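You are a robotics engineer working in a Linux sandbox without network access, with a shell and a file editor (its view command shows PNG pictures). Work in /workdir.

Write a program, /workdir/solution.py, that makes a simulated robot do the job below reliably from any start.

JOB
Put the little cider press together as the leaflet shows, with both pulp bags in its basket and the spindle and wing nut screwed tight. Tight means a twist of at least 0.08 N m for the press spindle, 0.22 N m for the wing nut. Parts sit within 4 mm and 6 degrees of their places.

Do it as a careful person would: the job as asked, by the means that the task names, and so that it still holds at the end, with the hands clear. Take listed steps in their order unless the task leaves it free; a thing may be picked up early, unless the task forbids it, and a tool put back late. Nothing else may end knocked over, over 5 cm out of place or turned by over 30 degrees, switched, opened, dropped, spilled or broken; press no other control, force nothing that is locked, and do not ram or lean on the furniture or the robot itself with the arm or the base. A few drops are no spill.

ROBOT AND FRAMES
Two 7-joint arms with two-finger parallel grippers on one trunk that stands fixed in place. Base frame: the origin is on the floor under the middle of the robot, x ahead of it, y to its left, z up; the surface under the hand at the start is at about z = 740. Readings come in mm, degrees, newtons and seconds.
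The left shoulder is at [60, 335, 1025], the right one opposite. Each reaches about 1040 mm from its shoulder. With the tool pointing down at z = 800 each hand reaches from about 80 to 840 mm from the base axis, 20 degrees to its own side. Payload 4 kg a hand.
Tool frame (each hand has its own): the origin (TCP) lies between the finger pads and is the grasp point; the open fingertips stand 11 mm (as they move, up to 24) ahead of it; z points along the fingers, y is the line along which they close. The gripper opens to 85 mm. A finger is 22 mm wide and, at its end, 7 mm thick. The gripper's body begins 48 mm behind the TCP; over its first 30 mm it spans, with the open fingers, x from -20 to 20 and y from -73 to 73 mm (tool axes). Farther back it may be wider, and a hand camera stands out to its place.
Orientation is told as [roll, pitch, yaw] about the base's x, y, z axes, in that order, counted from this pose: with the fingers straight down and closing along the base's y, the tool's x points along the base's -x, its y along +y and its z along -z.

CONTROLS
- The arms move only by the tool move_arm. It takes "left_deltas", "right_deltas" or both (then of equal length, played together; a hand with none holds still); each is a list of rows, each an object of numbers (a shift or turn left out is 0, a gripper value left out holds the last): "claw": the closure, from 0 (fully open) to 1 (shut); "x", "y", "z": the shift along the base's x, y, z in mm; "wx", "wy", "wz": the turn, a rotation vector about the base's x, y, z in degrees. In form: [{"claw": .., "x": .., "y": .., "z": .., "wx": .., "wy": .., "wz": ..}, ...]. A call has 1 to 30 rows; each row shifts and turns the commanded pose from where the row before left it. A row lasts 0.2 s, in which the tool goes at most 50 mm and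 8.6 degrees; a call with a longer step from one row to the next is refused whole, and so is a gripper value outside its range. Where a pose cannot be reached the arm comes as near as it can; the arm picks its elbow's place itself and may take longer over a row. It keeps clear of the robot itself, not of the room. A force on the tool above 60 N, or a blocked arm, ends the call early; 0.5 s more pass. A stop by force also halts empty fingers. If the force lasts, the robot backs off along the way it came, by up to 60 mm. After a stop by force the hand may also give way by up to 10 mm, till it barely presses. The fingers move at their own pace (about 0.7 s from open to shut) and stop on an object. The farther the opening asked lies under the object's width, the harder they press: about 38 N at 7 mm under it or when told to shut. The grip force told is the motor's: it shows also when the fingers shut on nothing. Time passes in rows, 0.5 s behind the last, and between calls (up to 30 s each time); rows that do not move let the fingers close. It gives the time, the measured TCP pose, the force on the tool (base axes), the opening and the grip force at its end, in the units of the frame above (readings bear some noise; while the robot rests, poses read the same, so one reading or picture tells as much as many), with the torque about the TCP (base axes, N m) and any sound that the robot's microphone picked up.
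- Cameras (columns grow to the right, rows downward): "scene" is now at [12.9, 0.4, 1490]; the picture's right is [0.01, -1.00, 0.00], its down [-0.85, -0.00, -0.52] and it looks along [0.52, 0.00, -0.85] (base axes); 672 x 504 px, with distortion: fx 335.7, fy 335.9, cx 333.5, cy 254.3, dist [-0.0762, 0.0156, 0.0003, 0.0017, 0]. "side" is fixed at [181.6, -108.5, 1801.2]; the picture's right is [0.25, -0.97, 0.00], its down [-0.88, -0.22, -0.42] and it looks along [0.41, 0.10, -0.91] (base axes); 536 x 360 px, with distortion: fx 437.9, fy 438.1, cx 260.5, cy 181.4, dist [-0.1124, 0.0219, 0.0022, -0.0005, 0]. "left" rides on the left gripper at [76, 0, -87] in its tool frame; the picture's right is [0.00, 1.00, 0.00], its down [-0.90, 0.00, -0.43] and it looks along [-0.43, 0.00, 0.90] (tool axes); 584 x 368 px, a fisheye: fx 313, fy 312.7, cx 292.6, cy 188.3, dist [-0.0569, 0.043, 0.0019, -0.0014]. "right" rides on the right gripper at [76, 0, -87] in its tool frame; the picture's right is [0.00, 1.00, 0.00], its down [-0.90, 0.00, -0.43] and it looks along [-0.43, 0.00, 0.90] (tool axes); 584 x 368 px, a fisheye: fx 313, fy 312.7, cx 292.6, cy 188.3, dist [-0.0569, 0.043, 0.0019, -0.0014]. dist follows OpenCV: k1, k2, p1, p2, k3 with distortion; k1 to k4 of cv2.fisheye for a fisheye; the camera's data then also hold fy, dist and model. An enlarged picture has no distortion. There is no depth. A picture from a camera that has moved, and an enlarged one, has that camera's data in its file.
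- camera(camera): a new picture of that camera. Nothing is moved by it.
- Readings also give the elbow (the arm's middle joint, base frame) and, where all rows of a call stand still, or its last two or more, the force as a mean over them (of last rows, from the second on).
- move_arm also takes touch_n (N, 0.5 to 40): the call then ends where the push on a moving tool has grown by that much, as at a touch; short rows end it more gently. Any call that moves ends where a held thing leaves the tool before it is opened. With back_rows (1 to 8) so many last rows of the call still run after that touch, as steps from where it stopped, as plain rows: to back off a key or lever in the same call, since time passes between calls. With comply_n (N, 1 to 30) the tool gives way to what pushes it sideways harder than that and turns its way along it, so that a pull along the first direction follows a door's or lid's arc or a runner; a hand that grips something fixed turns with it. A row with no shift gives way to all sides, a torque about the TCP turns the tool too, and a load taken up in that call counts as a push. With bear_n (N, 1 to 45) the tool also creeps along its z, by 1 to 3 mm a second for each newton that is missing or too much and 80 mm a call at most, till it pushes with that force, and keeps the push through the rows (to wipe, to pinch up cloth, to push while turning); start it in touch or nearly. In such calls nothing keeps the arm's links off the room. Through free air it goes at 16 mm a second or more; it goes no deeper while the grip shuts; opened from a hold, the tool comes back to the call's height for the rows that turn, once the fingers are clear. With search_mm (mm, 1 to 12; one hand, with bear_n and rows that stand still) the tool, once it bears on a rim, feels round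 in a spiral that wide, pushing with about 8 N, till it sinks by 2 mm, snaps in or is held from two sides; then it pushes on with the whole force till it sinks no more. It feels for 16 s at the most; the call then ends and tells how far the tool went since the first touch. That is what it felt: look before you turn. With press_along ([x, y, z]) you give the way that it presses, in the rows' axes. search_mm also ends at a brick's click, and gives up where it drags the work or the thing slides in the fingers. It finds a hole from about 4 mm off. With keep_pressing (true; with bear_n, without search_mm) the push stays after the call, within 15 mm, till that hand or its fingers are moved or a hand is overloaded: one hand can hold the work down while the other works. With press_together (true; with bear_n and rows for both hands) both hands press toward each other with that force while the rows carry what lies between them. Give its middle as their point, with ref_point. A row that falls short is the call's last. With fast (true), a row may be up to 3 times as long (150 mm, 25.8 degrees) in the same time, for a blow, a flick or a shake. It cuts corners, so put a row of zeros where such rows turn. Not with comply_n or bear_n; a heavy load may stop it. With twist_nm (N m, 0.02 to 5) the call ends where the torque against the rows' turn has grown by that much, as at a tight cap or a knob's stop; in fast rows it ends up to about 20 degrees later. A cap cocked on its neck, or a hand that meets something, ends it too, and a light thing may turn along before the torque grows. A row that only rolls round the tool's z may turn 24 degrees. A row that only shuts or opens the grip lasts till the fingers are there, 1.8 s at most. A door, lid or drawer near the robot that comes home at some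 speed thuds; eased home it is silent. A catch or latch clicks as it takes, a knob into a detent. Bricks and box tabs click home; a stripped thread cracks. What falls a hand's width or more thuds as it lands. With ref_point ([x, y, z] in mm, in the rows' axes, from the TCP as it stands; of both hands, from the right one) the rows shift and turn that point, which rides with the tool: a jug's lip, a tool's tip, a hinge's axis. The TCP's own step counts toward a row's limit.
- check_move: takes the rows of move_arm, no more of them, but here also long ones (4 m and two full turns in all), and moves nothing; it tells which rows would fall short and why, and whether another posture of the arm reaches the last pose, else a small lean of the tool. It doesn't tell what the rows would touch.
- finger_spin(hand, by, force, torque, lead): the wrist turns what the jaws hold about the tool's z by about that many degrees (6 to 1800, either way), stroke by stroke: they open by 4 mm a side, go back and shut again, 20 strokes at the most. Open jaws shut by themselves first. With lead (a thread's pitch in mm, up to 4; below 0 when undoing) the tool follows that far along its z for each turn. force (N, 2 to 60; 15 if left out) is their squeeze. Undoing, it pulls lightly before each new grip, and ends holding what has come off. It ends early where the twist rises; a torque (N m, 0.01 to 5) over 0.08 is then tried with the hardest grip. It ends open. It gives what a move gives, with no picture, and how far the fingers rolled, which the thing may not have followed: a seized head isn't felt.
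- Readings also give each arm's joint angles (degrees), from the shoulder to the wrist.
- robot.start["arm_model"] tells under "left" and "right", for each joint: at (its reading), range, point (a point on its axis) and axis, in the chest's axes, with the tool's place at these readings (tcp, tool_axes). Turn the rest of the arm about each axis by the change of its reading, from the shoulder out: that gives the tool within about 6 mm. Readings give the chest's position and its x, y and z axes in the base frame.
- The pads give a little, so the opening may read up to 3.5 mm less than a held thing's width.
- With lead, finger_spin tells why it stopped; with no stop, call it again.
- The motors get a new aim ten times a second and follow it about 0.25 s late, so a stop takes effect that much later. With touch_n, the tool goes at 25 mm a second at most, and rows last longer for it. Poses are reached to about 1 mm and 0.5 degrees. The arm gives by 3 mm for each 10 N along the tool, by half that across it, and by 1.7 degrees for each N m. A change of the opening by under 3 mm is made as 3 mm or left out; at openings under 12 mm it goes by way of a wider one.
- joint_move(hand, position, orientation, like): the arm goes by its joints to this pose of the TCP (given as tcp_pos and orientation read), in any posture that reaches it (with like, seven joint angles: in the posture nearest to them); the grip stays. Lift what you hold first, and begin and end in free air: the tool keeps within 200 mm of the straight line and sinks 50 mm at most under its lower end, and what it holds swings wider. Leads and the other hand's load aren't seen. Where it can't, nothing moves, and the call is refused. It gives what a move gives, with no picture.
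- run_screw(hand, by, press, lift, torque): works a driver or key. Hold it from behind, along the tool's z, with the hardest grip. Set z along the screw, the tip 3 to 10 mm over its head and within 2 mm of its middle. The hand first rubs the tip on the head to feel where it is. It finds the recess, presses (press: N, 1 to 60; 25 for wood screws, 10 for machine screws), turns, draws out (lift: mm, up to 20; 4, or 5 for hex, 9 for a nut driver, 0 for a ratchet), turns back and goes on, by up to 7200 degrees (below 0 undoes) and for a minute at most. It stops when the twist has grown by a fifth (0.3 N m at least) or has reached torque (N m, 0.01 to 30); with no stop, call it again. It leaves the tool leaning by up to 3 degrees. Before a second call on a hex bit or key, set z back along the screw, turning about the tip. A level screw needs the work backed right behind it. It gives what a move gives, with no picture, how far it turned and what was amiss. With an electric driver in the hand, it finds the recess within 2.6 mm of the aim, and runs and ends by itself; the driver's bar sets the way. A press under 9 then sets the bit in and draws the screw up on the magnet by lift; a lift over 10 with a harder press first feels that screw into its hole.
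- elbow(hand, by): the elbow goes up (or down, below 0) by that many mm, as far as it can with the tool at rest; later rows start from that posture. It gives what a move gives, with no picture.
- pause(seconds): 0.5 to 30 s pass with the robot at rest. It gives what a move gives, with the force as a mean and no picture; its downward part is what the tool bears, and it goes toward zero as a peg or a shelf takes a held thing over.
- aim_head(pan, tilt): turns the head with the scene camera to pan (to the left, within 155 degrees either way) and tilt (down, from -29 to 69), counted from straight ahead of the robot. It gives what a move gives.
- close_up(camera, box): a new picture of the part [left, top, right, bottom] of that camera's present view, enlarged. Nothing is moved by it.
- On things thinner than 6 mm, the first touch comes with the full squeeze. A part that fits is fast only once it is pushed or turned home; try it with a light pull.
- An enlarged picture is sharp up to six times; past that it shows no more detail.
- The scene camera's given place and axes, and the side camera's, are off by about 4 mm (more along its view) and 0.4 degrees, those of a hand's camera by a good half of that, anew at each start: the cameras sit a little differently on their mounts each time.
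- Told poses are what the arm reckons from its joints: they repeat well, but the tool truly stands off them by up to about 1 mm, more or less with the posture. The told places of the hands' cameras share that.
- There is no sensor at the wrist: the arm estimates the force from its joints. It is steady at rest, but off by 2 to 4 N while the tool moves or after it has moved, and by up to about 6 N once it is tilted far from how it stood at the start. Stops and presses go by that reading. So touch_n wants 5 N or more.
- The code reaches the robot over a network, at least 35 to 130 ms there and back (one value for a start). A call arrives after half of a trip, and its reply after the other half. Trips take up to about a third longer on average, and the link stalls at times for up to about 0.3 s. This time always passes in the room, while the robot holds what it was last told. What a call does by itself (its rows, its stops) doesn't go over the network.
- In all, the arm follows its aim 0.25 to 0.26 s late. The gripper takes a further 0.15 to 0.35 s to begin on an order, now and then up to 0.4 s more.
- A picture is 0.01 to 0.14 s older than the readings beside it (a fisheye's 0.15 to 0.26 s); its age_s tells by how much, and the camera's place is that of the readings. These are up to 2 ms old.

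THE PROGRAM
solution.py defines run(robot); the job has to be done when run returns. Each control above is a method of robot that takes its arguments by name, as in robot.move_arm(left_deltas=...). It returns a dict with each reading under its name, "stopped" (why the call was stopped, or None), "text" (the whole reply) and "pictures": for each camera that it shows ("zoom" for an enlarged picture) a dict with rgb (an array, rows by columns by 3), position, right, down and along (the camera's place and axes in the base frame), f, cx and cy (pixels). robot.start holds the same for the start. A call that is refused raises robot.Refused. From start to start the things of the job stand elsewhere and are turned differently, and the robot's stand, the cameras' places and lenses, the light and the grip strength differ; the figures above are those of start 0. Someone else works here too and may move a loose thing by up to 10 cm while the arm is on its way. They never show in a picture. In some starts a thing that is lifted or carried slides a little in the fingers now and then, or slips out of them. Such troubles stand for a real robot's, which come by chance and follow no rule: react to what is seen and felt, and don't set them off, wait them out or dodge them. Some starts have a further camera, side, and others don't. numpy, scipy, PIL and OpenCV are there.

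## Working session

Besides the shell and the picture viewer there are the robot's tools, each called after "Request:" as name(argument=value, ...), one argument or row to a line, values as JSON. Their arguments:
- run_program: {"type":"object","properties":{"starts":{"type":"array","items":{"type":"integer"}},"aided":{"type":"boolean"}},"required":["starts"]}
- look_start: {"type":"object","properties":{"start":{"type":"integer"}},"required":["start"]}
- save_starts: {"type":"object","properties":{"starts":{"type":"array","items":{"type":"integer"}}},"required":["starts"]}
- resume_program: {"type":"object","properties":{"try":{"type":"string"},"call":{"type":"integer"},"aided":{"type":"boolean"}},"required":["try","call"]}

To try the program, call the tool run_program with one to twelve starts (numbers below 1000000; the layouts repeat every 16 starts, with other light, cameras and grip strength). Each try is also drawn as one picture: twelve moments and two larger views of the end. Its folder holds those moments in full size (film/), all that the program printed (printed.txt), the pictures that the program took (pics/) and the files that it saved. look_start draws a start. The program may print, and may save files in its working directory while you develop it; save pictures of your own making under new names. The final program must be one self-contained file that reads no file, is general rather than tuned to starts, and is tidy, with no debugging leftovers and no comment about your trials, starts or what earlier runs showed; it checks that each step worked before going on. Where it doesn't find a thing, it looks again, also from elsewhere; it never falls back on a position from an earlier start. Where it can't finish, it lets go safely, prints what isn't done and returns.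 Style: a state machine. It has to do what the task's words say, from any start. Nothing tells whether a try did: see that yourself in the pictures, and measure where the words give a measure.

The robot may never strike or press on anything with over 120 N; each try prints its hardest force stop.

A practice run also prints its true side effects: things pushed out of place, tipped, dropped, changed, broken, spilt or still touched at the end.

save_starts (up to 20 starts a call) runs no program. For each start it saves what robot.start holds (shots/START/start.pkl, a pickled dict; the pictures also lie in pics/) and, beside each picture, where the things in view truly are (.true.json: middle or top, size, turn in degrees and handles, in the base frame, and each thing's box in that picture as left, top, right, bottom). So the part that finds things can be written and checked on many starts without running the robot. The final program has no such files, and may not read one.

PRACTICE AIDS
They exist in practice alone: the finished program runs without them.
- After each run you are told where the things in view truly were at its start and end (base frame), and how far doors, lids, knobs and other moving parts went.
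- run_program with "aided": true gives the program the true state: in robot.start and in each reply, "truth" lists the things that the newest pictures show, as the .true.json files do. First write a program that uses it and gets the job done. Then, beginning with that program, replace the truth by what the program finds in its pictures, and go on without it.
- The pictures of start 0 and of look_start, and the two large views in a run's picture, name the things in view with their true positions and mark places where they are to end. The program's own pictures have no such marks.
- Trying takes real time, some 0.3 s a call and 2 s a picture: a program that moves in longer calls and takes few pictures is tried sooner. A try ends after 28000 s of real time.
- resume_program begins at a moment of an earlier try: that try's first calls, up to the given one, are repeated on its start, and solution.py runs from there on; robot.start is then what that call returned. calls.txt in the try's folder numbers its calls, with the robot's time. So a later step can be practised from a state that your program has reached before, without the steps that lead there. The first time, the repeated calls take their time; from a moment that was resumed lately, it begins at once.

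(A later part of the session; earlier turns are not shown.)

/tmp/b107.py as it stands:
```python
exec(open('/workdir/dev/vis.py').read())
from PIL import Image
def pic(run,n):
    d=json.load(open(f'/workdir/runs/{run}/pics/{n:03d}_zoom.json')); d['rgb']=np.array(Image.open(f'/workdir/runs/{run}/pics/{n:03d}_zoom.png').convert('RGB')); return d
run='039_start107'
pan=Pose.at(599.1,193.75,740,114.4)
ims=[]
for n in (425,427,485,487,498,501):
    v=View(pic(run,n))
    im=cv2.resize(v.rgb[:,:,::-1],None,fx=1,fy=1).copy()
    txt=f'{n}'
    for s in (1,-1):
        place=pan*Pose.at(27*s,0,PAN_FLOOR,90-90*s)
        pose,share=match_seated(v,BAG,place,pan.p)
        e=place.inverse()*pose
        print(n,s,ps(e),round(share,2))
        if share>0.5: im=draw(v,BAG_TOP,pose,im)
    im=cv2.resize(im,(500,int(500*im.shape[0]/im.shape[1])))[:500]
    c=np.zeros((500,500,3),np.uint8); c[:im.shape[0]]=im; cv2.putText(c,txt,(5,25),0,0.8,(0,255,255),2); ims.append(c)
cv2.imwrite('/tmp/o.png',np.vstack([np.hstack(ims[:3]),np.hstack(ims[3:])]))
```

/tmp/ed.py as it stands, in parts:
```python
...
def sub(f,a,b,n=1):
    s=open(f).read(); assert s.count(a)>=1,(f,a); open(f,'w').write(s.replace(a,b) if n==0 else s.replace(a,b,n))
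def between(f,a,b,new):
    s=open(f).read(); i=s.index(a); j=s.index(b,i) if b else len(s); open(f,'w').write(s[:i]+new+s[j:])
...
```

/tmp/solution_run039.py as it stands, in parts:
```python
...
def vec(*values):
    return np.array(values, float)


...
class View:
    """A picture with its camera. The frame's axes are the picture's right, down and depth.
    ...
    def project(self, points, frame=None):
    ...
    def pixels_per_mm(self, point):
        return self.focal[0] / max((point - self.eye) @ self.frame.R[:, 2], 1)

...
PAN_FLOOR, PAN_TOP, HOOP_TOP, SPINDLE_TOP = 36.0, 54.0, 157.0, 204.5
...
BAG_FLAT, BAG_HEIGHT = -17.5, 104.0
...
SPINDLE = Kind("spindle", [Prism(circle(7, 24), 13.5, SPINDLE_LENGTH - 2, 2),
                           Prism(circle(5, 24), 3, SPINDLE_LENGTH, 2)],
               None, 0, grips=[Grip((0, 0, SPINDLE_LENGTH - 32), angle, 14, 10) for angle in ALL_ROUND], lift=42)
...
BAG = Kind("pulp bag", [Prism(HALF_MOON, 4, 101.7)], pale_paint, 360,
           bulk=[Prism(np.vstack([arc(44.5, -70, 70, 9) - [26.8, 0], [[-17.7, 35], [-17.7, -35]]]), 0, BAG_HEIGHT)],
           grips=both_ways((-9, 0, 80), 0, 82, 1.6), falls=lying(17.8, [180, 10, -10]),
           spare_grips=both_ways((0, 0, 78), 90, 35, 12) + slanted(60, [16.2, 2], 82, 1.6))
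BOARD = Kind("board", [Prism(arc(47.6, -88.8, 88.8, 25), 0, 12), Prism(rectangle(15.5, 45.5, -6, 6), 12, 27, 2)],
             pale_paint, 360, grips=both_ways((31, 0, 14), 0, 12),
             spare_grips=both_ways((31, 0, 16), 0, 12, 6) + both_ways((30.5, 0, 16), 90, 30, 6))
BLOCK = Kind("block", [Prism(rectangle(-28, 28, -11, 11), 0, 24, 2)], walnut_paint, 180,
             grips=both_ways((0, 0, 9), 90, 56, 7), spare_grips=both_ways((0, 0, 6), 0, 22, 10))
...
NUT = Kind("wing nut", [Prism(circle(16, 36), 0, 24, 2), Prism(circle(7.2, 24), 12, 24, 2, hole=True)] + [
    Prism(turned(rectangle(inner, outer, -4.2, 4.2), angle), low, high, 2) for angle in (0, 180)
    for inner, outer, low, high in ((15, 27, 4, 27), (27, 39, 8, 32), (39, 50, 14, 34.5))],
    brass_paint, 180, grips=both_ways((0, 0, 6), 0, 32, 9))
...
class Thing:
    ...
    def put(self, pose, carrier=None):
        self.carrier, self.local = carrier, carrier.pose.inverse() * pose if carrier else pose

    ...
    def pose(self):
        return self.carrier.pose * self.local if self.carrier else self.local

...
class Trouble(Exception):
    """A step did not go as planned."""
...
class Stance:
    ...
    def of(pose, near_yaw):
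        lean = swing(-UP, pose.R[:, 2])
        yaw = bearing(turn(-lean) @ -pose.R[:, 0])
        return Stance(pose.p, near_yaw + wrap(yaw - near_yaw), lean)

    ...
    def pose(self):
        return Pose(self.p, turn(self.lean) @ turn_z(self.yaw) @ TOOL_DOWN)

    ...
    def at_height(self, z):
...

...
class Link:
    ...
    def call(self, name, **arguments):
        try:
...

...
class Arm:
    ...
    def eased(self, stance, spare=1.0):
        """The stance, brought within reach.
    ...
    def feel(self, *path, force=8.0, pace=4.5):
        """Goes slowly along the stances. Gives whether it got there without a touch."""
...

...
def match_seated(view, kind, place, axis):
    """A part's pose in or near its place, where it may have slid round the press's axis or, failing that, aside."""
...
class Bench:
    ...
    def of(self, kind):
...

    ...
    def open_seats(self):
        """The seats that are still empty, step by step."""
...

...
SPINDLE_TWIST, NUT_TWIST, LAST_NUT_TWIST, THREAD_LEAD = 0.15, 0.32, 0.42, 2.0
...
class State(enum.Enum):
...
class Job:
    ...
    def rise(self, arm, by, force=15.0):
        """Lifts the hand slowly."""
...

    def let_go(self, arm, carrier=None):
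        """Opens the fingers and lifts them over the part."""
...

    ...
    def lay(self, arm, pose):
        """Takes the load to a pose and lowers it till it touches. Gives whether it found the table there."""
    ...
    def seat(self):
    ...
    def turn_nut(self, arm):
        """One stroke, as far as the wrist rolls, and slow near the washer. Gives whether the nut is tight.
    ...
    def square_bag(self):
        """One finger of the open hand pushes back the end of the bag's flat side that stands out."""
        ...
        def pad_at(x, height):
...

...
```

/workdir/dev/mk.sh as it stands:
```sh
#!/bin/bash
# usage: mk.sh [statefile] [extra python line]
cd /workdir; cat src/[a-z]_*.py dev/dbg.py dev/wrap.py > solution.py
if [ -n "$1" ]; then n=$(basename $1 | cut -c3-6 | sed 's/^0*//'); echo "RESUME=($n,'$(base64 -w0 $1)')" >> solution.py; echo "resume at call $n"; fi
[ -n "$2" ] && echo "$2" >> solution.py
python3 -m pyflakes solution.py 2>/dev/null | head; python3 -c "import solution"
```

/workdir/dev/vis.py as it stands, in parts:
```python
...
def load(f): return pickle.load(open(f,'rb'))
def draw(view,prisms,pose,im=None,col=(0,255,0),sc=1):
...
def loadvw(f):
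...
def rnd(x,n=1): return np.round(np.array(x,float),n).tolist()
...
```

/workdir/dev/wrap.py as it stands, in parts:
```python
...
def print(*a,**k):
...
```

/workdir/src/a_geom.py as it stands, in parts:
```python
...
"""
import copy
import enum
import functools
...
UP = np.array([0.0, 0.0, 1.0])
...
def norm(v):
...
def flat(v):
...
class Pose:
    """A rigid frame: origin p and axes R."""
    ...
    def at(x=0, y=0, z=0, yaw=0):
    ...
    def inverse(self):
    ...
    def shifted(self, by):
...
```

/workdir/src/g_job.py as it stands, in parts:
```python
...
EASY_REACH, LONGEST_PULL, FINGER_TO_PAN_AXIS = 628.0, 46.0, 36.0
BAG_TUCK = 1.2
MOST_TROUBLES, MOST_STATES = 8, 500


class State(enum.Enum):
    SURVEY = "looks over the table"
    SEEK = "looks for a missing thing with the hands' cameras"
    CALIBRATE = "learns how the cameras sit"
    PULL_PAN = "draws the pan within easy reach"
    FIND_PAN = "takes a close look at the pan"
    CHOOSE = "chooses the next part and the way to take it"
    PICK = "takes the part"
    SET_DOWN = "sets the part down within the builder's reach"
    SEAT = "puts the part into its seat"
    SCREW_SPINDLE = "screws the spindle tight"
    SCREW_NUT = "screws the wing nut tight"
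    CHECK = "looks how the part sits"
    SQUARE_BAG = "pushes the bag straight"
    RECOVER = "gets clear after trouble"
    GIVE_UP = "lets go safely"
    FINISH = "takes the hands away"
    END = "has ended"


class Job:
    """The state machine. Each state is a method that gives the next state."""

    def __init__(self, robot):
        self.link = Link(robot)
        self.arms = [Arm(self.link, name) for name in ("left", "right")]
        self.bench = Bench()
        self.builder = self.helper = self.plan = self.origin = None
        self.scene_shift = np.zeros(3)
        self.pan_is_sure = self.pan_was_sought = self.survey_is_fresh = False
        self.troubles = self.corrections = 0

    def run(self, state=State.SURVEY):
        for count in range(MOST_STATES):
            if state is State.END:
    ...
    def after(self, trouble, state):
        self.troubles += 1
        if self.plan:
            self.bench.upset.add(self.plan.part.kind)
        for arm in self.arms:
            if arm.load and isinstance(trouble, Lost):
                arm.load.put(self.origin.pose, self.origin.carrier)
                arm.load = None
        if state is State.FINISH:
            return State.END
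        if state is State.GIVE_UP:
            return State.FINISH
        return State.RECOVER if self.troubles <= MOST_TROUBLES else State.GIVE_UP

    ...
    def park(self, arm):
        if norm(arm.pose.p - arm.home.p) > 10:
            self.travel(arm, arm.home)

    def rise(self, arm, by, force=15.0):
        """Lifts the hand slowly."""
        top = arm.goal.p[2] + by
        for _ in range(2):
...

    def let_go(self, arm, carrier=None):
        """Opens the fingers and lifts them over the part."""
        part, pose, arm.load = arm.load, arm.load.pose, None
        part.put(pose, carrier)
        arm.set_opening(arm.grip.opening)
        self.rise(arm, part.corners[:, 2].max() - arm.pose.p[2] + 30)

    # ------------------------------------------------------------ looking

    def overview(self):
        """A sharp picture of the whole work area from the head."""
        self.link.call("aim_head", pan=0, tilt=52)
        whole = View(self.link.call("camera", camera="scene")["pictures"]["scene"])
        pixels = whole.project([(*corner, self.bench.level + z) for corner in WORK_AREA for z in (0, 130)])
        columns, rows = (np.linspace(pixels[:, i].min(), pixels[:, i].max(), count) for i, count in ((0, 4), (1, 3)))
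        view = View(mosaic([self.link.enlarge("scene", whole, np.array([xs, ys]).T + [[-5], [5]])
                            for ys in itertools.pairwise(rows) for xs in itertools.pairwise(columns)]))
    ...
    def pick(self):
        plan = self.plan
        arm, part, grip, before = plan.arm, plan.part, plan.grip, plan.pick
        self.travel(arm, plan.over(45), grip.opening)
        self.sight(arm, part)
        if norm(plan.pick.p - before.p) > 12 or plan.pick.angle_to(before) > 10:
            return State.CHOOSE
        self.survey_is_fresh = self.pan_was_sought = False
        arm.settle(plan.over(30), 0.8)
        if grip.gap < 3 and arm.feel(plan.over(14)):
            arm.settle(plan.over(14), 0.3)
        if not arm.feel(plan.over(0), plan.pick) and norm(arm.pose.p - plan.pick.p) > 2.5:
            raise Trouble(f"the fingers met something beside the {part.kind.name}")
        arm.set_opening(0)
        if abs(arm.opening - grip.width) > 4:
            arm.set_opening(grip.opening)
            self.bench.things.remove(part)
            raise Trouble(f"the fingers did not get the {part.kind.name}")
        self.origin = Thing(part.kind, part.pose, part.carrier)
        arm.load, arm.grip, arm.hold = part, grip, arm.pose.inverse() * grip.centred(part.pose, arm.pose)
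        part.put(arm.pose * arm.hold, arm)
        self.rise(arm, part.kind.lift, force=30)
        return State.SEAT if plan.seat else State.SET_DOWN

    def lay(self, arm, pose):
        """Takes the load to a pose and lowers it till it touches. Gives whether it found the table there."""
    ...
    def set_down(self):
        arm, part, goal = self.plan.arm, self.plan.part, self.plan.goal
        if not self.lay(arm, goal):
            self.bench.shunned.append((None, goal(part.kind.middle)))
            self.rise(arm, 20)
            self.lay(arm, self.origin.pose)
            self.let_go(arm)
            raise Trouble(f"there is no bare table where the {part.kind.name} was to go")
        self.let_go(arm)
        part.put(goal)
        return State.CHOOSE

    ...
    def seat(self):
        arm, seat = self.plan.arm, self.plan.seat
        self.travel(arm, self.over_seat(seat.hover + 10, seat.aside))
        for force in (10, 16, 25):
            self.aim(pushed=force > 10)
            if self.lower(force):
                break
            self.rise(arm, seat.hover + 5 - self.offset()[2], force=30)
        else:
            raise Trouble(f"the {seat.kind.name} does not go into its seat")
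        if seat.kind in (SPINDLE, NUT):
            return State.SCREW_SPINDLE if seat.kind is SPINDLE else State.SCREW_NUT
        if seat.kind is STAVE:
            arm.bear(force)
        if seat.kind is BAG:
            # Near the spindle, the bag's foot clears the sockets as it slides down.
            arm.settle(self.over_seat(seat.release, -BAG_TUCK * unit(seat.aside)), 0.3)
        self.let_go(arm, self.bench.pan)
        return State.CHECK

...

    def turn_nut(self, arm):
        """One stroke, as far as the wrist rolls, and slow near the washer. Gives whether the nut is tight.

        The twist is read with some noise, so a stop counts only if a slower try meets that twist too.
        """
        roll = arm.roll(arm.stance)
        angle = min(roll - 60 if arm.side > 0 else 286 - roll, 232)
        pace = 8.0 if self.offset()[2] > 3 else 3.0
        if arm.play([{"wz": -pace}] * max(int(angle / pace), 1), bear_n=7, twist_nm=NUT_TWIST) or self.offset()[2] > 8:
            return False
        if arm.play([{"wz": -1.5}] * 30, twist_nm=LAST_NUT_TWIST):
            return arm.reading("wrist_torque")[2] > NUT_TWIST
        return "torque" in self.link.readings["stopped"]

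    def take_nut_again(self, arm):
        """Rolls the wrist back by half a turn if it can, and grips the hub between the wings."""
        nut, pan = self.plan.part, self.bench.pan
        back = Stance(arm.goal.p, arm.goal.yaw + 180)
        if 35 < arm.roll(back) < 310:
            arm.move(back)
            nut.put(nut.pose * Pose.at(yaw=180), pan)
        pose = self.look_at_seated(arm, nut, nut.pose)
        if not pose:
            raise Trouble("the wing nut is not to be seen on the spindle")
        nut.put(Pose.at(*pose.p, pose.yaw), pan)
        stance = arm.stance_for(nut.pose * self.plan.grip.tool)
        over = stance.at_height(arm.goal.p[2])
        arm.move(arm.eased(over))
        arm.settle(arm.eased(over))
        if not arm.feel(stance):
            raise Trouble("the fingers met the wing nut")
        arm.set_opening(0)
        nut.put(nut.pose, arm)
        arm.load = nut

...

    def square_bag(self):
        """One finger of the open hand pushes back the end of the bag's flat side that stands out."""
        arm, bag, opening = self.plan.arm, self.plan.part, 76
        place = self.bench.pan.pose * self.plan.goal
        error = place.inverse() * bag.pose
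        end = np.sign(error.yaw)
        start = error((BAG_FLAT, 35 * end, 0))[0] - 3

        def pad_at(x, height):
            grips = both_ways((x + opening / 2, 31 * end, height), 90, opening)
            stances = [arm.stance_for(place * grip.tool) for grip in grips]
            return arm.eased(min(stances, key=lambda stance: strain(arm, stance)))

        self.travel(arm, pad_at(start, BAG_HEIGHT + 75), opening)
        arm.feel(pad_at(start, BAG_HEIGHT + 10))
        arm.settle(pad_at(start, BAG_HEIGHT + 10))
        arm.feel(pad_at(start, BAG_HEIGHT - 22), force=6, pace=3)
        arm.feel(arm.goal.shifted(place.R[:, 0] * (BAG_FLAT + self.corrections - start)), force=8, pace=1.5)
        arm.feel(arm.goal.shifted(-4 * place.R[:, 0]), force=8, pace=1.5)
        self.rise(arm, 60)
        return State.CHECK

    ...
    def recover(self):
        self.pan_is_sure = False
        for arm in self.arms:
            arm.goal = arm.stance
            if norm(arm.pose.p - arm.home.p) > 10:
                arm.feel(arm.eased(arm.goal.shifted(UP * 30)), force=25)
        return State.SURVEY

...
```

```bash
cd /workdir && head -20 src/a_geom.py && cat > /tmp/e2.py <<'EOF'
exec(open('/tmp/ed.py').read())
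sub(G, '''    END = "has ended"

''', '''    END = "has ended"


SCREWING = {SPINDLE: State.SCREW_SPINDLE, NUT: State.SCREW_NUT}

''')
sub(G, '''        self.troubles = self.corrections = 0

    def run(''', '''        self.troubles = self.corrections = 0
        self.brushed = []

    def run(''')
sub(G, '''    # ------------------------------------------------------------ looking
''', '''    def put_down(self, arm):
        """Lowers the load till something bears it, and lets it go."""
        arm.feel(arm.eased(arm.goal.at_height(self.bench.level)), force=6)
        self.let_go(arm)

    # ------------------------------------------------------------ looking
''')
sub(G, '''        part.put(arm.pose * arm.hold, arm)
        self.rise(arm, part.kind.lift, force=30)
''', '''        part.put(arm.pose * arm.hold, arm)
        if plan.seat and part.kind in SCREWING and self.origin.carrier is self.bench.pan:
            return SCREWING[part.kind]
        self.rise(arm, part.kind.lift, force=30)
''')
sub(G, '''        if seat.kind in (SPINDLE, NUT):
            return State.SCREW_SPINDLE if seat.kind is SPINDLE else State.SCREW_NUT
''', '''        if seat.kind in SCREWING:
            return SCREWING[seat.kind]
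''')
between(G, '''        arm.load = None
        for _ in range(7):''', '''    def turn_nut(''', '''        arm.load, stops = None, []
        for _ in range(8):
            reply = self.link.call("finger_spin", hand=arm.name, by=720, force=20, torque=SPINDLE_TWIST,
                                   lead=THREAD_LEAD)
            arm.goal = arm.stance
            stops.append(reply["stopped"] or "")
            if tight := "twist" in stops[-1] or sum("too hard" in stop for stop in stops) > 2:
                break
        self.rise(arm, 45)
        if not tight:
            raise Trouble("the spindle does not get tight")
        return State.CHECK

''')
between(G, '''        if not pose:
            bench.things.remove(part)
''', '''    def square_bag(''', '''        if not pose and not part.seat:
            bench.things.remove(part)
            raise Trouble(f"the {part.kind.name} is not in its seat")
        if pose and part.kind in (BAG, BOARD, BLOCK):
            error = place.inverse() * pose
            part.put(Pose.at(*pose.p[:2], place.p[2], pose.yaw), bench.pan)
            if (abs(error.yaw) > 4.5 or norm(flat(error.p)) > 3.5 and part.kind is not BAG) and self.corrections < 3:
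                self.corrections += 1
                return State.SQUARE_BAG if part.kind is BAG else State.CHOOSE
        part.seat = seat
        if self.brushed:
            other = self.brushed.pop()
            self.plan = replace(plan, part=other, seat=other.seat, goal=other.seat.pose)
            return State.CHECK
        self.troubles = self.corrections = 0
        return State.CHOOSE if any(seat.kind is step[0].kind for step in bench.open_seats()) else State.SURVEY

''')
sub(G, '''        """One finger of the open hand pushes back the end of the bag's flat side that stands out."""
        arm, bag, opening = self.plan.arm, self.plan.part, 76
''', '''        """One fingertip of the open hand pushes back the end of the bag's flat side that stands out.

        The finger may brush the other bag, which is therefore looked at again.
        """
        arm, bag, opening = self.plan.arm, self.plan.part, 76
        bag.seat = self.plan.seat
''')
sub(G, "start = error((BAG_FLAT, 35 * end, 0))[0] - 3", "start = error((BAG_FLAT, 35 * end, 0))[0] - 2.5")
sub(G, "pad_at(start, BAG_HEIGHT - 22), force=6, pace=3)", "pad_at(start, BAG_HEIGHT - 11), force=6, pace=3)")
sub(G, '''        arm.feel(arm.goal.shifted(-4 * place.R[:, 0]), force=8, pace=1.5)
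        self.rise(arm, 60)
''', '''        arm.feel(arm.goal.shifted(-3 * place.R[:, 0]), force=8, pace=1.5)
        self.rise(arm, 50)
        self.brushed = [other for other in self.bench.of(BAG) if other.seat and other is not bag]
''')
sub(G, '''            if norm(arm.pose.p - arm.home.p) > 10:
                arm.feel(arm.eased(arm.goal.shifted(UP * 30)), force=25)
        return State.SURVEY
''', '''            if norm(arm.pose.p - arm.home.p) > 10:
                risen = arm.feel(arm.eased(arm.goal.shifted(UP * 30)), force=25)
                if arm.load and not risen:
                    self.put_down(arm)
        return State.SURVEY
''')
sub(G, '''                self.lay(arm, self.origin.pose)
                self.let_go(arm)
        return State.FINISH
''', '''                with contextlib.suppress(Trouble):
                    self.lay(arm, self.origin.pose)
                self.put_down(arm)
        return State.FINISH
''')
sub(A, "import copy\n", "import contextlib\nimport copy\n")
EOF
cat /tmp/ed.py; python3 /tmp/e2.py; diff -r /tmp/src_bak10 src | head -150; ls runs/037_start89 | grep "^v08\|^st08" | tr '\n' ' '; grep -n -B12 -A6 "wing nut has left" runs/037_start89/log.txt | cut -c1-200
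```

```text
"""Puts the little cider press together as its leaflet shows.

Lengths are in mm, angles in degrees, forces in N. Places are in the robot's base frame.
"""
import copy
import enum
import functools
import itertools
from dataclasses import dataclass, replace

import cv2
import numpy as np
from scipy.spatial.transform import Rotation

# ---------------------------------------------------------------- geometry

UP = np.array([0.0, 0.0, 1.0])


def vec(*values):
import os; os.chdir('/workdir')
def sub(f,a,b,n=1):
    s=open(f).read(); assert s.count(a)>=1,(f,a); open(f,'w').write(s.replace(a,b) if n==0 else s.replace(a,b,n))
def between(f,a,b,new):
    s=open(f).read(); i=s.index(a); j=s.index(b,i) if b else len(s); open(f,'w').write(s[:i]+new+s[j:])
A,B,C,D,E,F,G=['src/'+n+'.py' for n in ('a_geom','b_vision','c_parts','d_arm','e_search','f_bench','g_job')]; W='dev/wrap.py'
diff -r /tmp/src_bak10/a_geom.py src/a_geom.py
4a5
> import contextlib
diff -r /tmp/src_bak10/g_job.py src/g_job.py
30a31,33
> SCREWING = {SPINDLE: State.SCREW_SPINDLE, NUT: State.SCREW_NUT}
> 
> 
41a45
>         self.brushed = []
110a115,119
>     def put_down(self, arm):
>         """Lowers the load till something bears it, and lets it go."""
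>         arm.feel(arm.eased(arm.goal.at_height(self.bench.level)), force=6)
>         self.let_go(arm)
> 
352a362,363
>         if plan.seat and part.kind in SCREWING and self.origin.carrier is self.bench.pan:
>             return SCREWING[part.kind]
426,427c437,438
<         if seat.kind in (SPINDLE, NUT):
<             return State.SCREW_SPINDLE if seat.kind is SPINDLE else State.SCREW_NUT
---
>         if seat.kind in SCREWING:
>             return SCREWING[seat.kind]
439,440c450,451
<         arm.load = None
<         for _ in range(7):
---
>         arm.load, stops = None, []
>         for _ in range(8):
444c455,456
<             if reply["stopped"]:
---
>             stops.append(reply["stopped"] or "")
>             if tight := "twist" in stops[-1] or sum("too hard" in stop for stop in stops) > 2:
447c459
<         if "twist" not in (reply["stopped"] or ""):
---
>         if not tight:
505c517
<         if not pose:
---
>         if not pose and not part.seat:
508,509c520,521
<         error = place.inverse() * pose
<         if part.kind in (BAG, BOARD, BLOCK):
---
>         if pose and part.kind in (BAG, BOARD, BLOCK):
>             error = place.inverse() * pose
514c526,531
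<         part.seat, self.troubles, self.corrections = seat, 0, 0
---
>         part.seat = seat
>         if self.brushed:
>             other = self.brushed.pop()
>             self.plan = replace(plan, part=other, seat=other.seat, goal=other.seat.pose)
>             return State.CHECK
>         self.troubles = self.corrections = 0
518c535,538
<         """One finger of the open hand pushes back the end of the bag's flat side that stands out."""
---
>         """One fingertip of the open hand pushes back the end of the bag's flat side that stands out.
> 
>         The finger may brush the other bag, which is therefore looked at again.
>         """
519a540
>         bag.seat = self.plan.seat
523c544
<         start = error((BAG_FLAT, 35 * end, 0))[0] - 3
---
>         start = error((BAG_FLAT, 35 * end, 0))[0] - 2.5
533c554
<         arm.feel(pad_at(start, BAG_HEIGHT - 22), force=6, pace=3)
---
>         arm.feel(pad_at(start, BAG_HEIGHT - 11), force=6, pace=3)
535,536c556,558
<         arm.feel(arm.goal.shifted(-4 * place.R[:, 0]), force=8, pace=1.5)
<         self.rise(arm, 60)
---
>         arm.feel(arm.goal.shifted(-3 * place.R[:, 0]), force=8, pace=1.5)
>         self.rise(arm, 50)
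>         self.brushed = [other for other in self.bench.of(BAG) if other.seat and other is not bag]
546c568,570
<                 arm.feel(arm.eased(arm.goal.shifted(UP * 30)), force=25)
---
>                 risen = arm.feel(arm.eased(arm.goal.shifted(UP * 30)), force=25)
>                 if arm.load and not risen:
>                     self.put_down(arm)
552,553c576,578
<                 self.lay(arm, self.origin.pose)
<                 self.let_go(arm)
---
>                 with contextlib.suppress(Trouble):
>                     self.lay(arm, self.origin.pose)
>                 self.put_down(arm)
st0806_FIND_PAN.pk st0808_CHOOSE.pk st0808_SEEK.pk st0826_RECOVER.pk st0827_SURVEY.pk st0836_FIND_PAN.pk st0838_CHOOSE.pk st0838_SEEK.pk st0856_RECOVER.pk st0857_SURVEY.pk st0866_FIND_PAN.pk st0868_CHOOSE.pk st0868_SEEK.pk st0886_RECOVER.pk st0887_SURVEY.pk st0896_FIND_PAN.pk st0898_CHOOSE.pk st0898_SEEK.pk v0806_survey.png v0806_survey.vw v0808_pan.png v0808_pan.vw v0811_find.png v0811_find.vw v0813_find.png v0813_find.vw v0815_find.png v0815_find.vw v0817_find.png v0817_find.vw v0820_find.png v0820_find.vw v0822_find.png v0822_find.vw v0824_find.png v0824_find.vw v0826_find.png v0826_find.vw v0836_survey.png v0836_survey.vw v0838_pan.png v0838_pan.vw v0841_find.png v0841_find.vw v0843_find.png v0843_find.vw v0845_find.png v0845_find.vw v0847_find.png v0847_find.vw v0850_find.png v0850_find.vw v0852_find.png v0852_find.vw v0854_find.png v0854_find.vw v0856_find.png v0856_find.vw v0866_survey.png v0866_survey.vw v0868_pan.png v0868_pan.vw v0871_find.png v0871_find.vw v0873_find.png v0873_find.vw v0875_find.png v0875_find.vw v0877_find.png v0877_find.vw v0880_find.png v0880_find.vw v0882_find.png v0882_find.vw v0884_find.png v0884_find.vw v0886_find.png v0886_find.vw v0896_survey.png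 v0896_survey.vw v0898_pan.png v0898_pan.vw 207-      #674 load [0.2, -0.0, -0.9] [-0.0, 0.3, -0.1] q(0.87, 0.87, 14) 
208-      #675 look_at_pan [0.9, -0.4, 0.0] [0.0, 0.0, 1.0] q0.82
209-      #682 stop[l] stopped in row 6 (left hand): the force on the too F[0.3, -0.8, 0.8] T[0.17, -0.06, 0.06] z936.7 
210-      lower True [0.3, -0.0, 1.1]
211-#684 t1268 r2336 CHECK 
212-      #686 seated washer [-0.1, 0.4, -0.1] [0.0, -0.2, 0.0] q1.00 
213-#686 t1269 r2340 SURVEY 
214-      survey pan 1.61, ng nut 1.41
215-#695 t1275 r2362 PICK wing nut left (589.3 -109.2 739.8 yaw 5.2 tilt 0.0)
216-      #699 find wing nut 1.71 (586.1 -109.6 739.8 yaw 6.2 tilt 0.0) 
217-#705 t1295 r2387 SEAT 
218-      #706 stop[l] stopped in row 5 (left hand): the held thing left  F[-1.1, 0.2, 3.1] T[0.01, -0.28, 0.07] z894.5 
219:Trouble while the robot puts the part into its seat: the wing nut has left the fingers.
220-#706 t1297 r2391 RECOVER 
221-#707 t1299 r2394 SURVEY 
222-      survey pan 1.64, ng nut 0.99
223-#716 t1306 r2414 FIND_PAN 
224-      #718 pan (623.9 75.4 739.8 yaw -12.5 tilt 0.0) q0.79
225-#718 t1312 r2422 SEEK 
```

```bash
cd /workdir && cat > /tmp/e3.py <<'EOF'
exec(open('/tmp/ed.py').read())
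sub(G, '''        self.pan_is_sure = False
        for arm in self.arms:
            arm.goal = arm.stance
''', '''        self.pan_is_sure, self.brushed = False, []
        for arm in self.arms:
            arm.goal = arm.stance
''')
EOF
python3 /tmp/e3.py; cat > /tmp/n1.py <<'EOF'
exec(open('/workdir/dev/vis.py').read())
ims=[]
for f,z in (('v0716_survey',1),('v0811_find',1),('v0813_find',1)):
    v,b=loadvw(f'/workdir/runs/037_start89/{f}.vw')
    c=v.project(vec(570,-68,755)); s=v.pixels_per_mm(vec(570,-68,755)); print(f,c,s,v.size,v.eye)
    h=int(75*s); M=np.float32([[500/(2*h),0,-(c[0]-h)*500/(2*h)],[0,500/(2*h),-(c[1]-h)*500/(2*h)]])
    ims.append(cv2.warpAffine(v.rgb[:,:,::-1],M,(500,500),flags=cv2.INTER_CUBIC))
v,b=loadvw('/workdir/runs/037_start89/v0699_find.vw'); im=draw(v,*b[0]); 
im=cv2.resize(im,(500,int(500*im.shape[0]/im.shape[1])))[:500]; c=np.zeros((500,1500,3),np.uint8); c[:im.shape[0],:500]=im
cv2.imwrite('/tmp/o.png',np.vstack([np.hstack(ims),c]))
EOF
timeout 100 python3 /tmp/n1.py; grep -h -A4 "has left the fingers" runs/0[23]*_start*/log.txt | grep -A4 "wing nut has\|board has" | grep "Trouble\|survey" | cut -c1-150
```

```text
v0716_survey [1017.40620563  426.18646202] 0.9997452459622569 [1893.  852.] [  28.28256714    3.9163769  1498.4       ]
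v0811_find [272.2509649  127.36233508] 1.7583191209775937 [584. 584.] [ 549.25999966  -58.79546266 1095.75901255]
v0813_find [313.10993234 499.14858826] 1.2658226481231631 [584. 584.] [ 275.24337571  -96.1993327  1097.16116996]
Trouble while the robot sets the part down within the builder's reach: the wing nut has left the fingers.
      survey pan 1.52, ng nut 1.47
Trouble while the robot sets the part down within the builder's reach: the board has left the fingers.
      survey pan 1.56, board 1.40, block 1.68, block 1.61, ng nut 1.62, washer 1.35
Trouble while the robot puts the part into its seat: the wing nut has left the fingers.
      survey pan 1.64, ng nut 0.99
```

View /tmp/o.png

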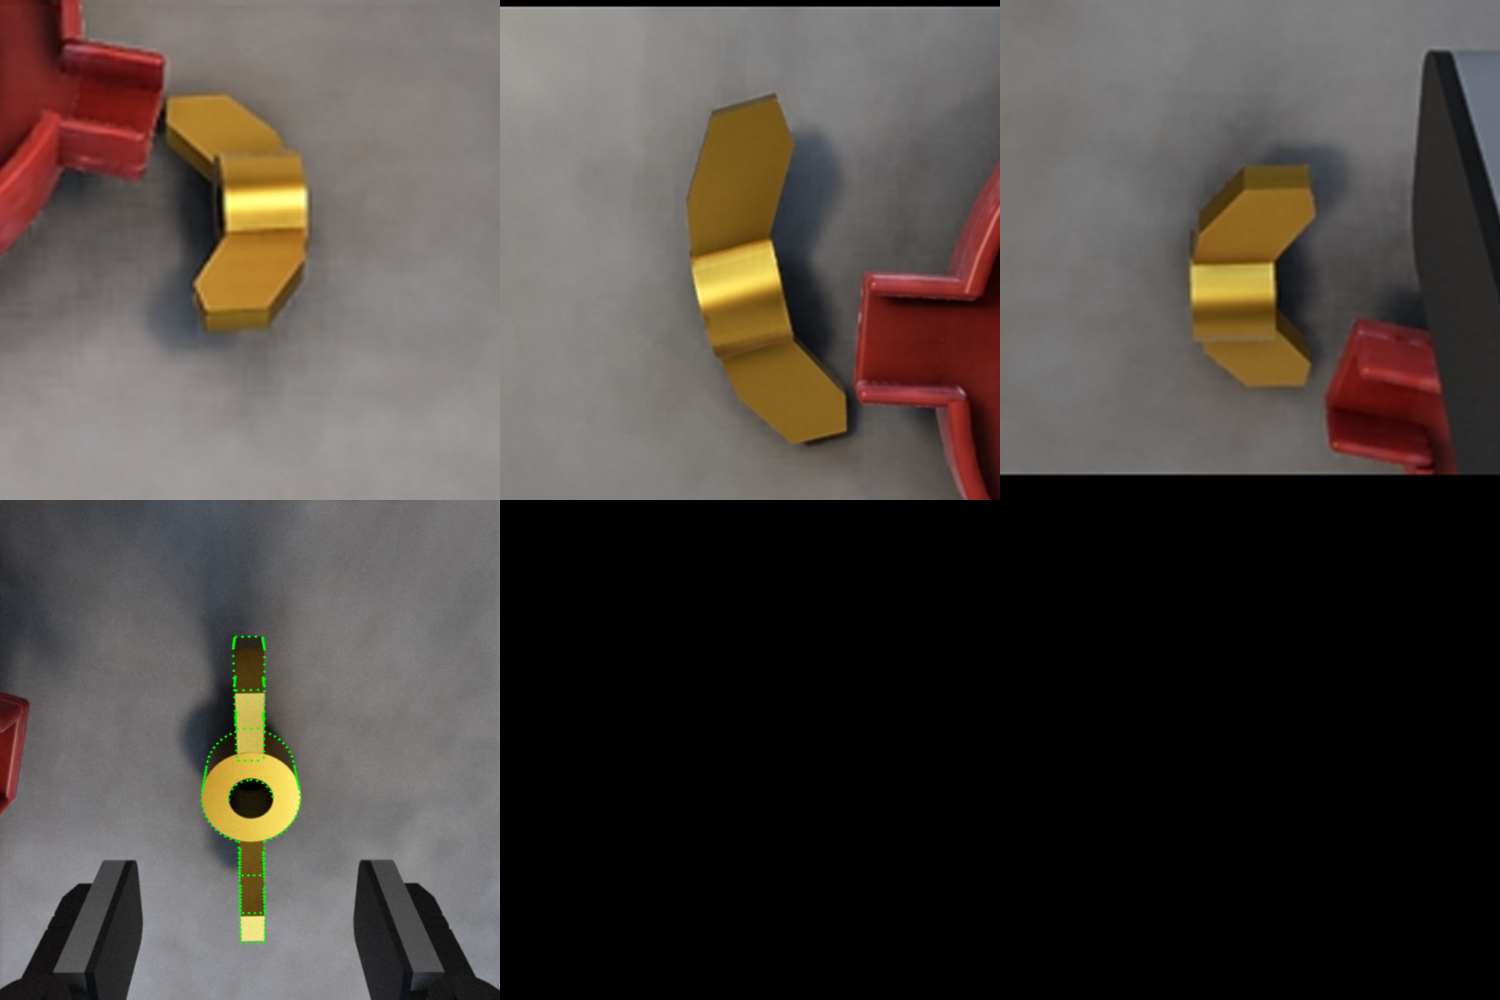

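```bash
cd /workdir && python3 - <<'EOF'
import re,glob,collections
sl=collections.defaultdict(list); lost=collections.Counter(); n=collections.Counter()
for f in sorted(glob.glob('runs/03[3-7]_start*/log.txt')):
    kind=None; last=''
    for l in open(f):
        m=re.match(r'#\d+ t\d+ r\d+ PICK (.*?) (left|right)',l)
        if m: kind=m[1]; n[kind]+=1
        m=re.search(r' load \[([-\d.]+), ([-\d.]+), ([-\d.]+)\]',l)
        if m and abs(float(m[3]))>2.5: sl[kind].append(float(m[3]))
        if 'stop[' in l: last=l
        if 'has left the fingers' in l: lost[kind]+=1; print(f[5:16],kind,re.sub(r'.*?(row \d+).*( z[\d.]+).*',r'\1\2',last.strip())[:60],l.split(':')[0][24:])
for k in n: print(k,n[k],'lost',lost[k],sorted(sl[k]))
EOF
```

```text
034_start64 stave row 4 z998.8 puts the part into its seat
034_start68 block row 5 z903.9 sets the part down within the builder's reach
034_start68 washer row 5 z897.2 sets the part down within the builder's reach
034_start68 wing nut row 10 z904.7 sets the part down within the builder's reach
034_start72 block row 8 z903.3 sets the part down within the builder's reach
034_start75 hoop row 7 z946.8 puts the part into its seat
034_start75 pulp bag row 7 z1007.3 puts the part into its seat
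034_start79 stave row 6 z1027.6 puts the part into its seat
037_start80 stave row 6 z1027.0 puts the part into its seat
037_start81 washer row 4 z776.5 takes the part
037_start81 washer row 6 z896.7 sets the part down within the builder's reach
037_start83 pulp bag row 5 z952.5 puts the part into its seat
037_start83 block row 7 z904.4 sets the part down within the builder's reach
037_start85 hoop row 3 z852.7 puts the part into its seat
037_start85 board row 11 z913.0 sets the part down within the builder's reach
037_start89 wing nut row 5 z894.5 puts the part into its seat
037_start91 stave row 6 z1026.5 puts the part into its seat
037_start91 stave row 6 z887.5 takes the part
037_start91 washer row 5 z878.9 puts the part into its seat
spindle 36 lost 0 [9.4, 20.3, 23.0]
pulp bag 133 lost 2 [-3.6, 2.8, 2.8, 2.9, 2.9, 5.0, 5.4, 6.0, 6.1, 6.8, 6.8, 7.5]
block 69 lost 3 [3.3, 3.9, 5.5]
stave 209 lost 5 [2.6, 3.1, 3.3, 3.7, 3.9, 4.0, 4.1, 4.2, 4.2, 4.3, 4.4, 4.5, 4.7, 5.0, 5.1, 5.2, 6.3, 6.9, 7.4, 7.6, 10.5, 12.7, 13.2]
hoop 24 lost 2 []
board 69 lost 1 [4.7, 6.6, 9.2, 9.2, 17.9]
washer 37 lost 4 [6.8]
wing nut 36 lost 2 []
```

```bash
cd /workdir && cat > /tmp/e4.py <<'EOF'
exec(open('/tmp/ed.py').read())
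sub(G, "BAG_TUCK = 1.2\n", "BAG_TUCK = 1.2\nMOST_ASKEW, MOST_ASIDE = 4.5, 3.5\n")
sub(G, '''            if (abs(error.yaw) > 4.5 or norm(flat(error.p)) > 3.5 and part.kind is not BAG) and self.corrections < 3:
''', '''            aside = norm(flat(error.p)) > MOST_ASIDE and part.kind is not BAG
            if (aside or abs(error.yaw) > MOST_ASKEW) and self.corrections < 3:
''')
EOF
python3 /tmp/e4.py; python3 /tmp/lint.py | head -3; grep -n "CHECK\|seated pulp" runs/037_start87/log.txt | sed -n 18,34p | cut -c1-150; ls runs/037_start87/st04[5-6]*; dev/mk.sh runs/037_start87/st0456_CHECK.pk "MOST_ASKEW=1.2; STOP_AT=('SURVEY',lambda j: True); _r=run
def run(robot):
    _r(robot); print('TIME', open('log.txt').read()[-3500:]); raise RuntimeError('experiment')"
```

```text
once: ['__call__', '__mul__', '__post_init__', 'calibrate', 'check', 'choose', 'find_pan', 'finish', 'give_up', 'pull_pan', 'recover', 'screw_nut', 'screw_spindle', 'seek', 'set_down', 'square_bag']
attrs never read: set()
unused in red_paint {'light'}
152:      #473 seated pulp bag [-1.7, 4.1, 0.2] [-0.2, 0.0, 2.8] q0.75 
153:      #475 seated pulp bag [-2.2, 8.3, -1.0] [0.5, -0.6, 12.3] q0.58 
156:#485 t979 r1880 CHECK 
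157:      #487 seated pulp bag [-1.5, 4.9, 0.0] [0.1, -0.1, 2.5] q0.74 
158:      #489 seated pulp bag [-3.2, 6.7, -0.7] [0.3, -0.4, 13.2] q0.50 
168:#522 t1030 r1990 CHECK 
177:#549 t1068 r2072 CHECK 
193:#604 t1148 r2243 CHECK 
207:#650 t1227 r2387 CHECK 
223:#702 t1303 r2521 CHECK 
268:#899 t1666 r3355 CHECK 
runs/037_start87/st0456_CHECK.pk
runs/037_start87/st0460_SQUARE_BAG.pk
resume at call 456
```

Request:
resume_program(
  try="037_start87",
  call=456,
  aided=true,
)

```text
start 87: the program crashed; ended at 998 s after 62 calls; force stops 0; side effects: none; picture: runs/041_start87/film.png
truly, at the start (base frame, mm): cider press pan middle [671.0, 78.0, 767.0], turned 1.0 degrees; oak stave middle [466.0, 385.0, 805.0], turned -90.0 degrees; oak stave middle [466.0, 335.0, 805.0], turned -90.0 degrees; oak stave middle [466.0, 285.0, 805.0], turned -90.0 degrees; oak stave middle [466.0, 235.0, 805.0], turned -90.0 degrees; oak stave middle [521.0, 385.0, 805.0], turned -90.0 degrees; oak stave middle [521.0, 335.0, 805.0], turned -90.0 degrees; oak stave middle [521.0, 285.0, 805.0], turned -90.0 degrees; oak stave middle [521.0, 235.0, 805.0], turned -90.0 degrees; basket hoop middle [658.0, 348.0, 749.0], turned 27.0 degrees; pulp bag middle [726.0, -123.0, 792.0], turned 116.0 degrees; half round board middle [484.0, -154.0, 753.0], turned -1.0 degrees; pressing block middle [656.0, -400.0, 752.0], turned 132.0 degrees; pulp bag middle [464.0, -335.0, 792.0], turned -176.0 degrees; half round board middle [464.0, -23.0, 753.0], turned 166.0 degrees; pressing block middle [715.0, -268.0, 752.0], turned 123.0 degrees
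truly, at the end (base frame, mm): cider press pan middle [642.0, 74.0, 767.0], turned 2.0 degrees; oak stave middle [692.0, 108.0, 835.0], turned -66.0 degrees; oak stave middle [620.0, 136.0, 835.0], turned -156.0 degrees; oak stave middle [661.0, 137.0, 835.0], turned -21.0 degrees; oak stave middle [693.0, 66.0, 835.0], turned -111.0 degrees; oak stave middle [622.0, 35.0, 835.0], turned -21.0 degrees; oak stave middle [591.0, 105.0, 835.0], turned -111.0 degrees; oak stave middle [591.0, 64.0, 835.0], turned -66.0 degrees; oak stave middle [664.0, 36.0, 835.0], turned -156.0 degrees; basket hoop middle [641.0, 86.0, 887.0], turned -3.0 degrees; pulp bag middle [615.0, 82.0, 828.0], turned -176.0 degrees; half round board middle [484.0, -154.0, 753.0], turned -1.0 degrees; pressing block middle [656.0, -400.0, 752.0], turned 132.0 degrees; pulp bag middle [667.0, 85.0, 828.0], turned 2.0 degrees; half round board middle [464.0, -23.0, 753.0], turned 166.0 degrees; pressing block middle [715.0, -268.0, 752.0], turned 123.0 degrees
#518 pan (641.3 85.8 739.8 yaw 1.5 tilt 0.0) calls 518 t 998.2 real 1343
#518 TIME       #461 stop[r] None FNone TNone z1060.6 ['taken']
#467 t933 r1255 CHECK 
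      #469 seated pulp bag [-2.9, 7.3, -1.3] [0.5, -0.5, 15.3] q0.73 TRUE-est [-2.6, 3.2, 0.2] yaw 9 tilt 0/0.0
      #471 seated pulp bag [-2.1, 4.0, 0.4] [0.2, -0.1, 7.3] q0.76 TRUE-est [-2.6, 3.2, 0.2] yaw 9 tilt 0/0.0
#471 t938 r1261 SQUARE_BAG 
#482 t955 r1287 CHECK 
      #484 seated pulp bag [-1.3, 4.3, -0.1] [0.0, -0.2, 2.5] q0.82 TRUE-est [-1.6, 4.1, 0.2] yaw 4 tilt 0/0.0
      #486 seated pulp bag [-1.0, 3.0, -0.1] [-0.4, -0.1, 2.3] q0.65 TRUE-est [-1.6, 4.1, 0.2] yaw 4 tilt 0/0.0
#486 t958 r1291 SQUARE_BAG 
#496 t974 r1310 CHECK 
      #498 seated pulp bag [-1.0, 4.2, -0.0] [-0.1, -0.1, 1.8] q0.82 TRUE-est [-1.6, 3.1, 0.2] yaw 3 tilt 0/0.0
      #500 seated pulp bag [-1.5, 3.4, -0.0] [-0.1, -0.0, 1.4] q0.70 TRUE-est [-1.6, 3.1, 0.2] yaw 3 tilt 0/0.0
#500 t976 r1315 SQUARE_BAG 
#510 t993 r1334 CHECK 
      #512 seated pulp bag [-1.3, 3.0, -0.4] [0.1, 0.1, 1.1] q0.85 TRUE-est [-0.6, 3.1, 0.2] yaw 3 tilt 0/0.0
      #514 seated pulp bag [-1.3, 2.3, -0.3] [-0.1, -0.0, 0.8] q0.69 TRUE-est [-0.6, 3.1, 0.2] yaw 3 tilt 0/0.0
#514 t995 r1338 CHECK 
      #516 seated pulp bag [-2.5, -5.7, 0.2] [0.2, -0.3, -7.4] q0.83 TRUE-est [-1.3, -1.5, 0.2] yaw 1 tilt 0/0.0
      #518 seated pulp bag [-1.0, -2.4, -0.4] [-0.3, -0.3, 0.5] q0.89 TRUE-est [-1.3, -1.5, 0.2] yaw 1 tilt 0/0.0
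#518 t998 r1343 SURVEY 
pan (641.3 85.8 739.8 yaw 1.5 tilt 0.0) calls 518 t 998.2 real 1343

Traceback (most recent call last):
  File "solution.py", line 2231, in run
    _r(robot); print('TIME', open('log.txt').read()[-3500:]); raise RuntimeError('experiment')
                                                              ^^^^^^^^^^^^^^^^^^^^^^^^^^^^^^^^
RuntimeError: experiment
```

```bash
cd /workdir && cp /tmp/solution_run039.py solution.py && python3 - <<'EOF'
import re,glob,collections,numpy as np
d=collections.defaultdict(list)
for f in sorted(glob.glob('runs/037_start*/log.txt')):
    for l in open(f):
        m=re.search(r'seated (pulp bag|board|block) \[([-\d.]+), ([-\d.]+), ([-\d.]+)\] \[.*, ([-\d.]+)\] q([\d.]+)',l)
        if m: d[m[1]].append((round(float(np.hypot(float(m[2]),float(m[3]))),1),float(m[5]),float(m[6])))
for k,v in d.items(): print(k,len(v),sorted(v,reverse=True)[:30])
EOF
cat > /tmp/b39.py <<'EOF'
exec(open('/tmp/b107.py').read().split("run='039")[0])
import os,re
rows={l.split('|')[0]:l.split('|') for l in open('/tmp/r039.txt')}
for s,r in rows.items():
    run=f'039_start{s}'; axis=np.array(r[2].split(),float).reshape(-1,2).mean(0); pan=Pose.at(*axis,740,float(r[1]))
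    bags=[p.split()[1:] for p in r[3].split(';') if p.split()[0]=='g']
    ns=sorted(int(f[:3]) for f in os.listdir(f'/workdir/runs/{run}/pics') if f.endswith('zoom.json'))
    for x,y,a in bags:
        b=Pose.at(float(x),float(y),776,float(a)); side=1 if (pan.inverse()*b).p[0]>0 else -1
        place=pan*Pose.at(27*side,0,PAN_FLOOR,90-90*side); e=place.inverse()*b; out=[]
        for n in ns:
            d=json.load(open(f'/workdir/runs/{run}/pics/{n:03d}_zoom.json'))
            c=np.array(d['position'])+260*np.array(d['along'])
            if norm(c-place(BAG.middle))<14:
                pose,q=match_seated(View(pic(run,n)),BAG,place,pan.p); m=place.inverse()*pose; out.append((n,rnd(m.p[:2]),round(m.yaw,1),round(q,2)))
        print(s,'true',rnd(e.p[:2]),round(e.yaw),'|%.1f|'%norm(e.p[:2]),out)
EOF
timeout 500 python3 /tmp/b39.py
```

```text
pulp bag 52 [(8.6, 12.3, 0.58), (7.7, 15.3, 0.74), (7.4, 13.2, 0.5), (5.1, 2.5, 0.74), (4.7, 7.2, 0.69), (4.6, 6.7, 0.64), (4.4, 2.8, 0.75), (4.1, -4.4, 0.78), (3.8, 1.3, 0.86), (3.6, 0.4, 0.78), (3.6, -0.3, 0.96), (3.5, 6.9, 0.72), (3.5, 4.5, 0.71), (3.3, 0.5, 0.9), (3.3, -0.2, 0.8), (3.2, 2.2, 0.78), (3.2, 1.7, 0.83), (3.1, -3.3, 0.88), (3.1, -5.4, 0.71), (2.9, 2.1, 0.92), (2.8, -3.6, 0.77), (2.5, 0.5, 0.7), (2.5, 0.2, 0.93), (2.5, 0.1, 0.61), (2.5, -2.4, 0.71), (2.5, -4.0, 0.81), (2.3, 1.4, 0.77), (2.3, 0.9, 0.72), (2.3, 0.7, 0.87), (2.3, 0.5, 0.78)]
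board 23 [(2.7, -2.0, 0.88), (1.4, -0.1, 0.9), (1.3, 0.1, 0.98), (1.1, 0.2, 0.93), (1.1, 0.1, 1.0), (0.9, 0.7, 0.92), (0.7, 0.2, 0.94), (0.7, 0.1, 1.0), (0.7, -0.1, 0.94), (0.6, 0.3, 0.94), (0.6, -0.0, 0.98), (0.6, 0.0, 0.85), (0.4, 0.0, 0.97), (0.4, -0.1, 0.98), (0.4, -0.1, 0.94), (0.3, 0.1, 0.94), (0.3, 0.1, 0.93), (0.2, 0.5, 0.97), (0.2, -0.0, 0.92), (0.1, 0.1, 1.0), (0.1, 0.1, 0.95), (0.1, -0.3, 0.96), (0.1, -0.5, 0.94)]
block 22 [(1.4, 0.2, 0.92), (1.1, 0.8, 0.92), (1.1, -0.0, 0.99), (1.0, 0.8, 0.96), (1.0, -0.1, 1.0), (0.9, 0.3, 1.0), (0.9, 0.1, 0.96), (0.9, -0.2, 0.9), (0.8, -2.9, 0.89), (0.7, 2.4, 0.93), (0.7, 0.5, 1.0), (0.7, 0.3, 1.0), (0.7, -0.0, 1.0), (0.6, 0.0, 0.97), (0.6, -0.6, 0.91), (0.5, -0.3, 1.0), (0.5, -1.8, 0.93), (0.4, 0.6, 0.98), (0.4, 0.2, 0.99), (0.4, 0.1, 0.94), (0.4, -0.5, 0.99), (0.3, -1.6, 0.95)]
104 true [-1.9, 1.3] -1 |2.3| [(425, [-1.3, 0.2], -0.9, 0.8)]
104 true [-1.7, 0.6] 1 |1.8| [(355, [1.0, -7.9], -19.4, 0.25), (480, [-2.5, -1.3], -0.2, 0.77), (713, [-3.2, 6.2], 16.6, 0.19)]
106 true [-2.5, -0.1] 0 |2.5| [(447, [-2.4, -1.8], 0.6, 0.74)]
106 true [-2.4, -0.6] 0 |2.5| [(413, [-2.3, 0.1], -1.1, 0.88), (445, [-1.1, 2.1], 6.4, 0.56)]
107 true [-2.2, 3.2] 2 |3.9| [(487, [1.0, 2.2], 5.0, 0.68), (501, [1.0, 1.3], 2.5, 0.68)]
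107 true [-2.7, 0.9] 8 |2.9| [(427, [-3.4, 3.2], 2.5, 0.84)]
108 true [-2.0, -2.4] 0 |3.1| [(433, [-3.2, -4.5], -2.2, 0.86)]
108 true [-2.0, -1.6] -1 |2.5| [(466, [-1.5, -1.7], -1.0, 0.79)]
109 true [-1.8, -0.6] 0 |1.8| [(467, [-2.3, -1.2], -0.5, 0.85)]
109 true [-2.2, 0.7] 1 |2.3| [(524, [-0.3, 1.1], 0.5, 0.71)]
110 true [-0.4, -1.0] -2 |1.1| [(448, [-2.6, -7.9], -15.2, 0.4), (510, [2.1, -0.2], -1.7, 0.82)]
110 true [-2.1, 1.7] 0 |2.7| [(450, [-4.3, 1.8], -1.0, 0.85)]
111 true [-2.7, 0.2] 1 |2.8| [(357, [0.7, -3.5], -4.4, 0.33), (426, [-2.1, -5.9], -13.8, 0.41), (484, [0.3, -0.2], -0.3, 0.82)]
111 true [-2.2, -0.3] 1 |2.3| [(428, [-4.3, -0.8], 0.4, 0.85)]
112 true [-1.1, -3.1] -3 |3.3| [(438, [-0.0, -5.0], -3.7, 0.84)]
112 true [0.2, 0.7] 1 |0.8| [(436, [-0.8, 6.9], 23.8, 0.44), (488, [0.4, 1.8], 1.0, 0.74)]
113 true [-1.9, -1.4] -1 |2.4| [(443, [-1.9, 1.6], 0.2, 0.8)]
113 true [-2.0, -0.9] 0 |2.1| [(441, [-3.5, -11.6], -22.0, 0.44), (479, [-2.4, -3.6], -0.8, 0.75)]
114 true [-1.9, 0.8] 1 |2.1| [(480, [-1.6, -0.2], -0.8, 0.87), (544, [-0.2, 3.9], 7.0, 0.66)]
114 true [-1.7, -0.7] 1 |1.9| [(546, [-3.0, 0.3], 0.3, 0.82)]
115 true [-2.2, -0.5] 0 |2.2| [(486, [-2.5, 8.3], 18.7, 0.45), (545, [-1.0, 2.6], -0.9, 0.88)]
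115 true [-0.7, 2.8] 4 |2.9| [(488, [-1.1, -0.9], 3.7, 0.99)]
```

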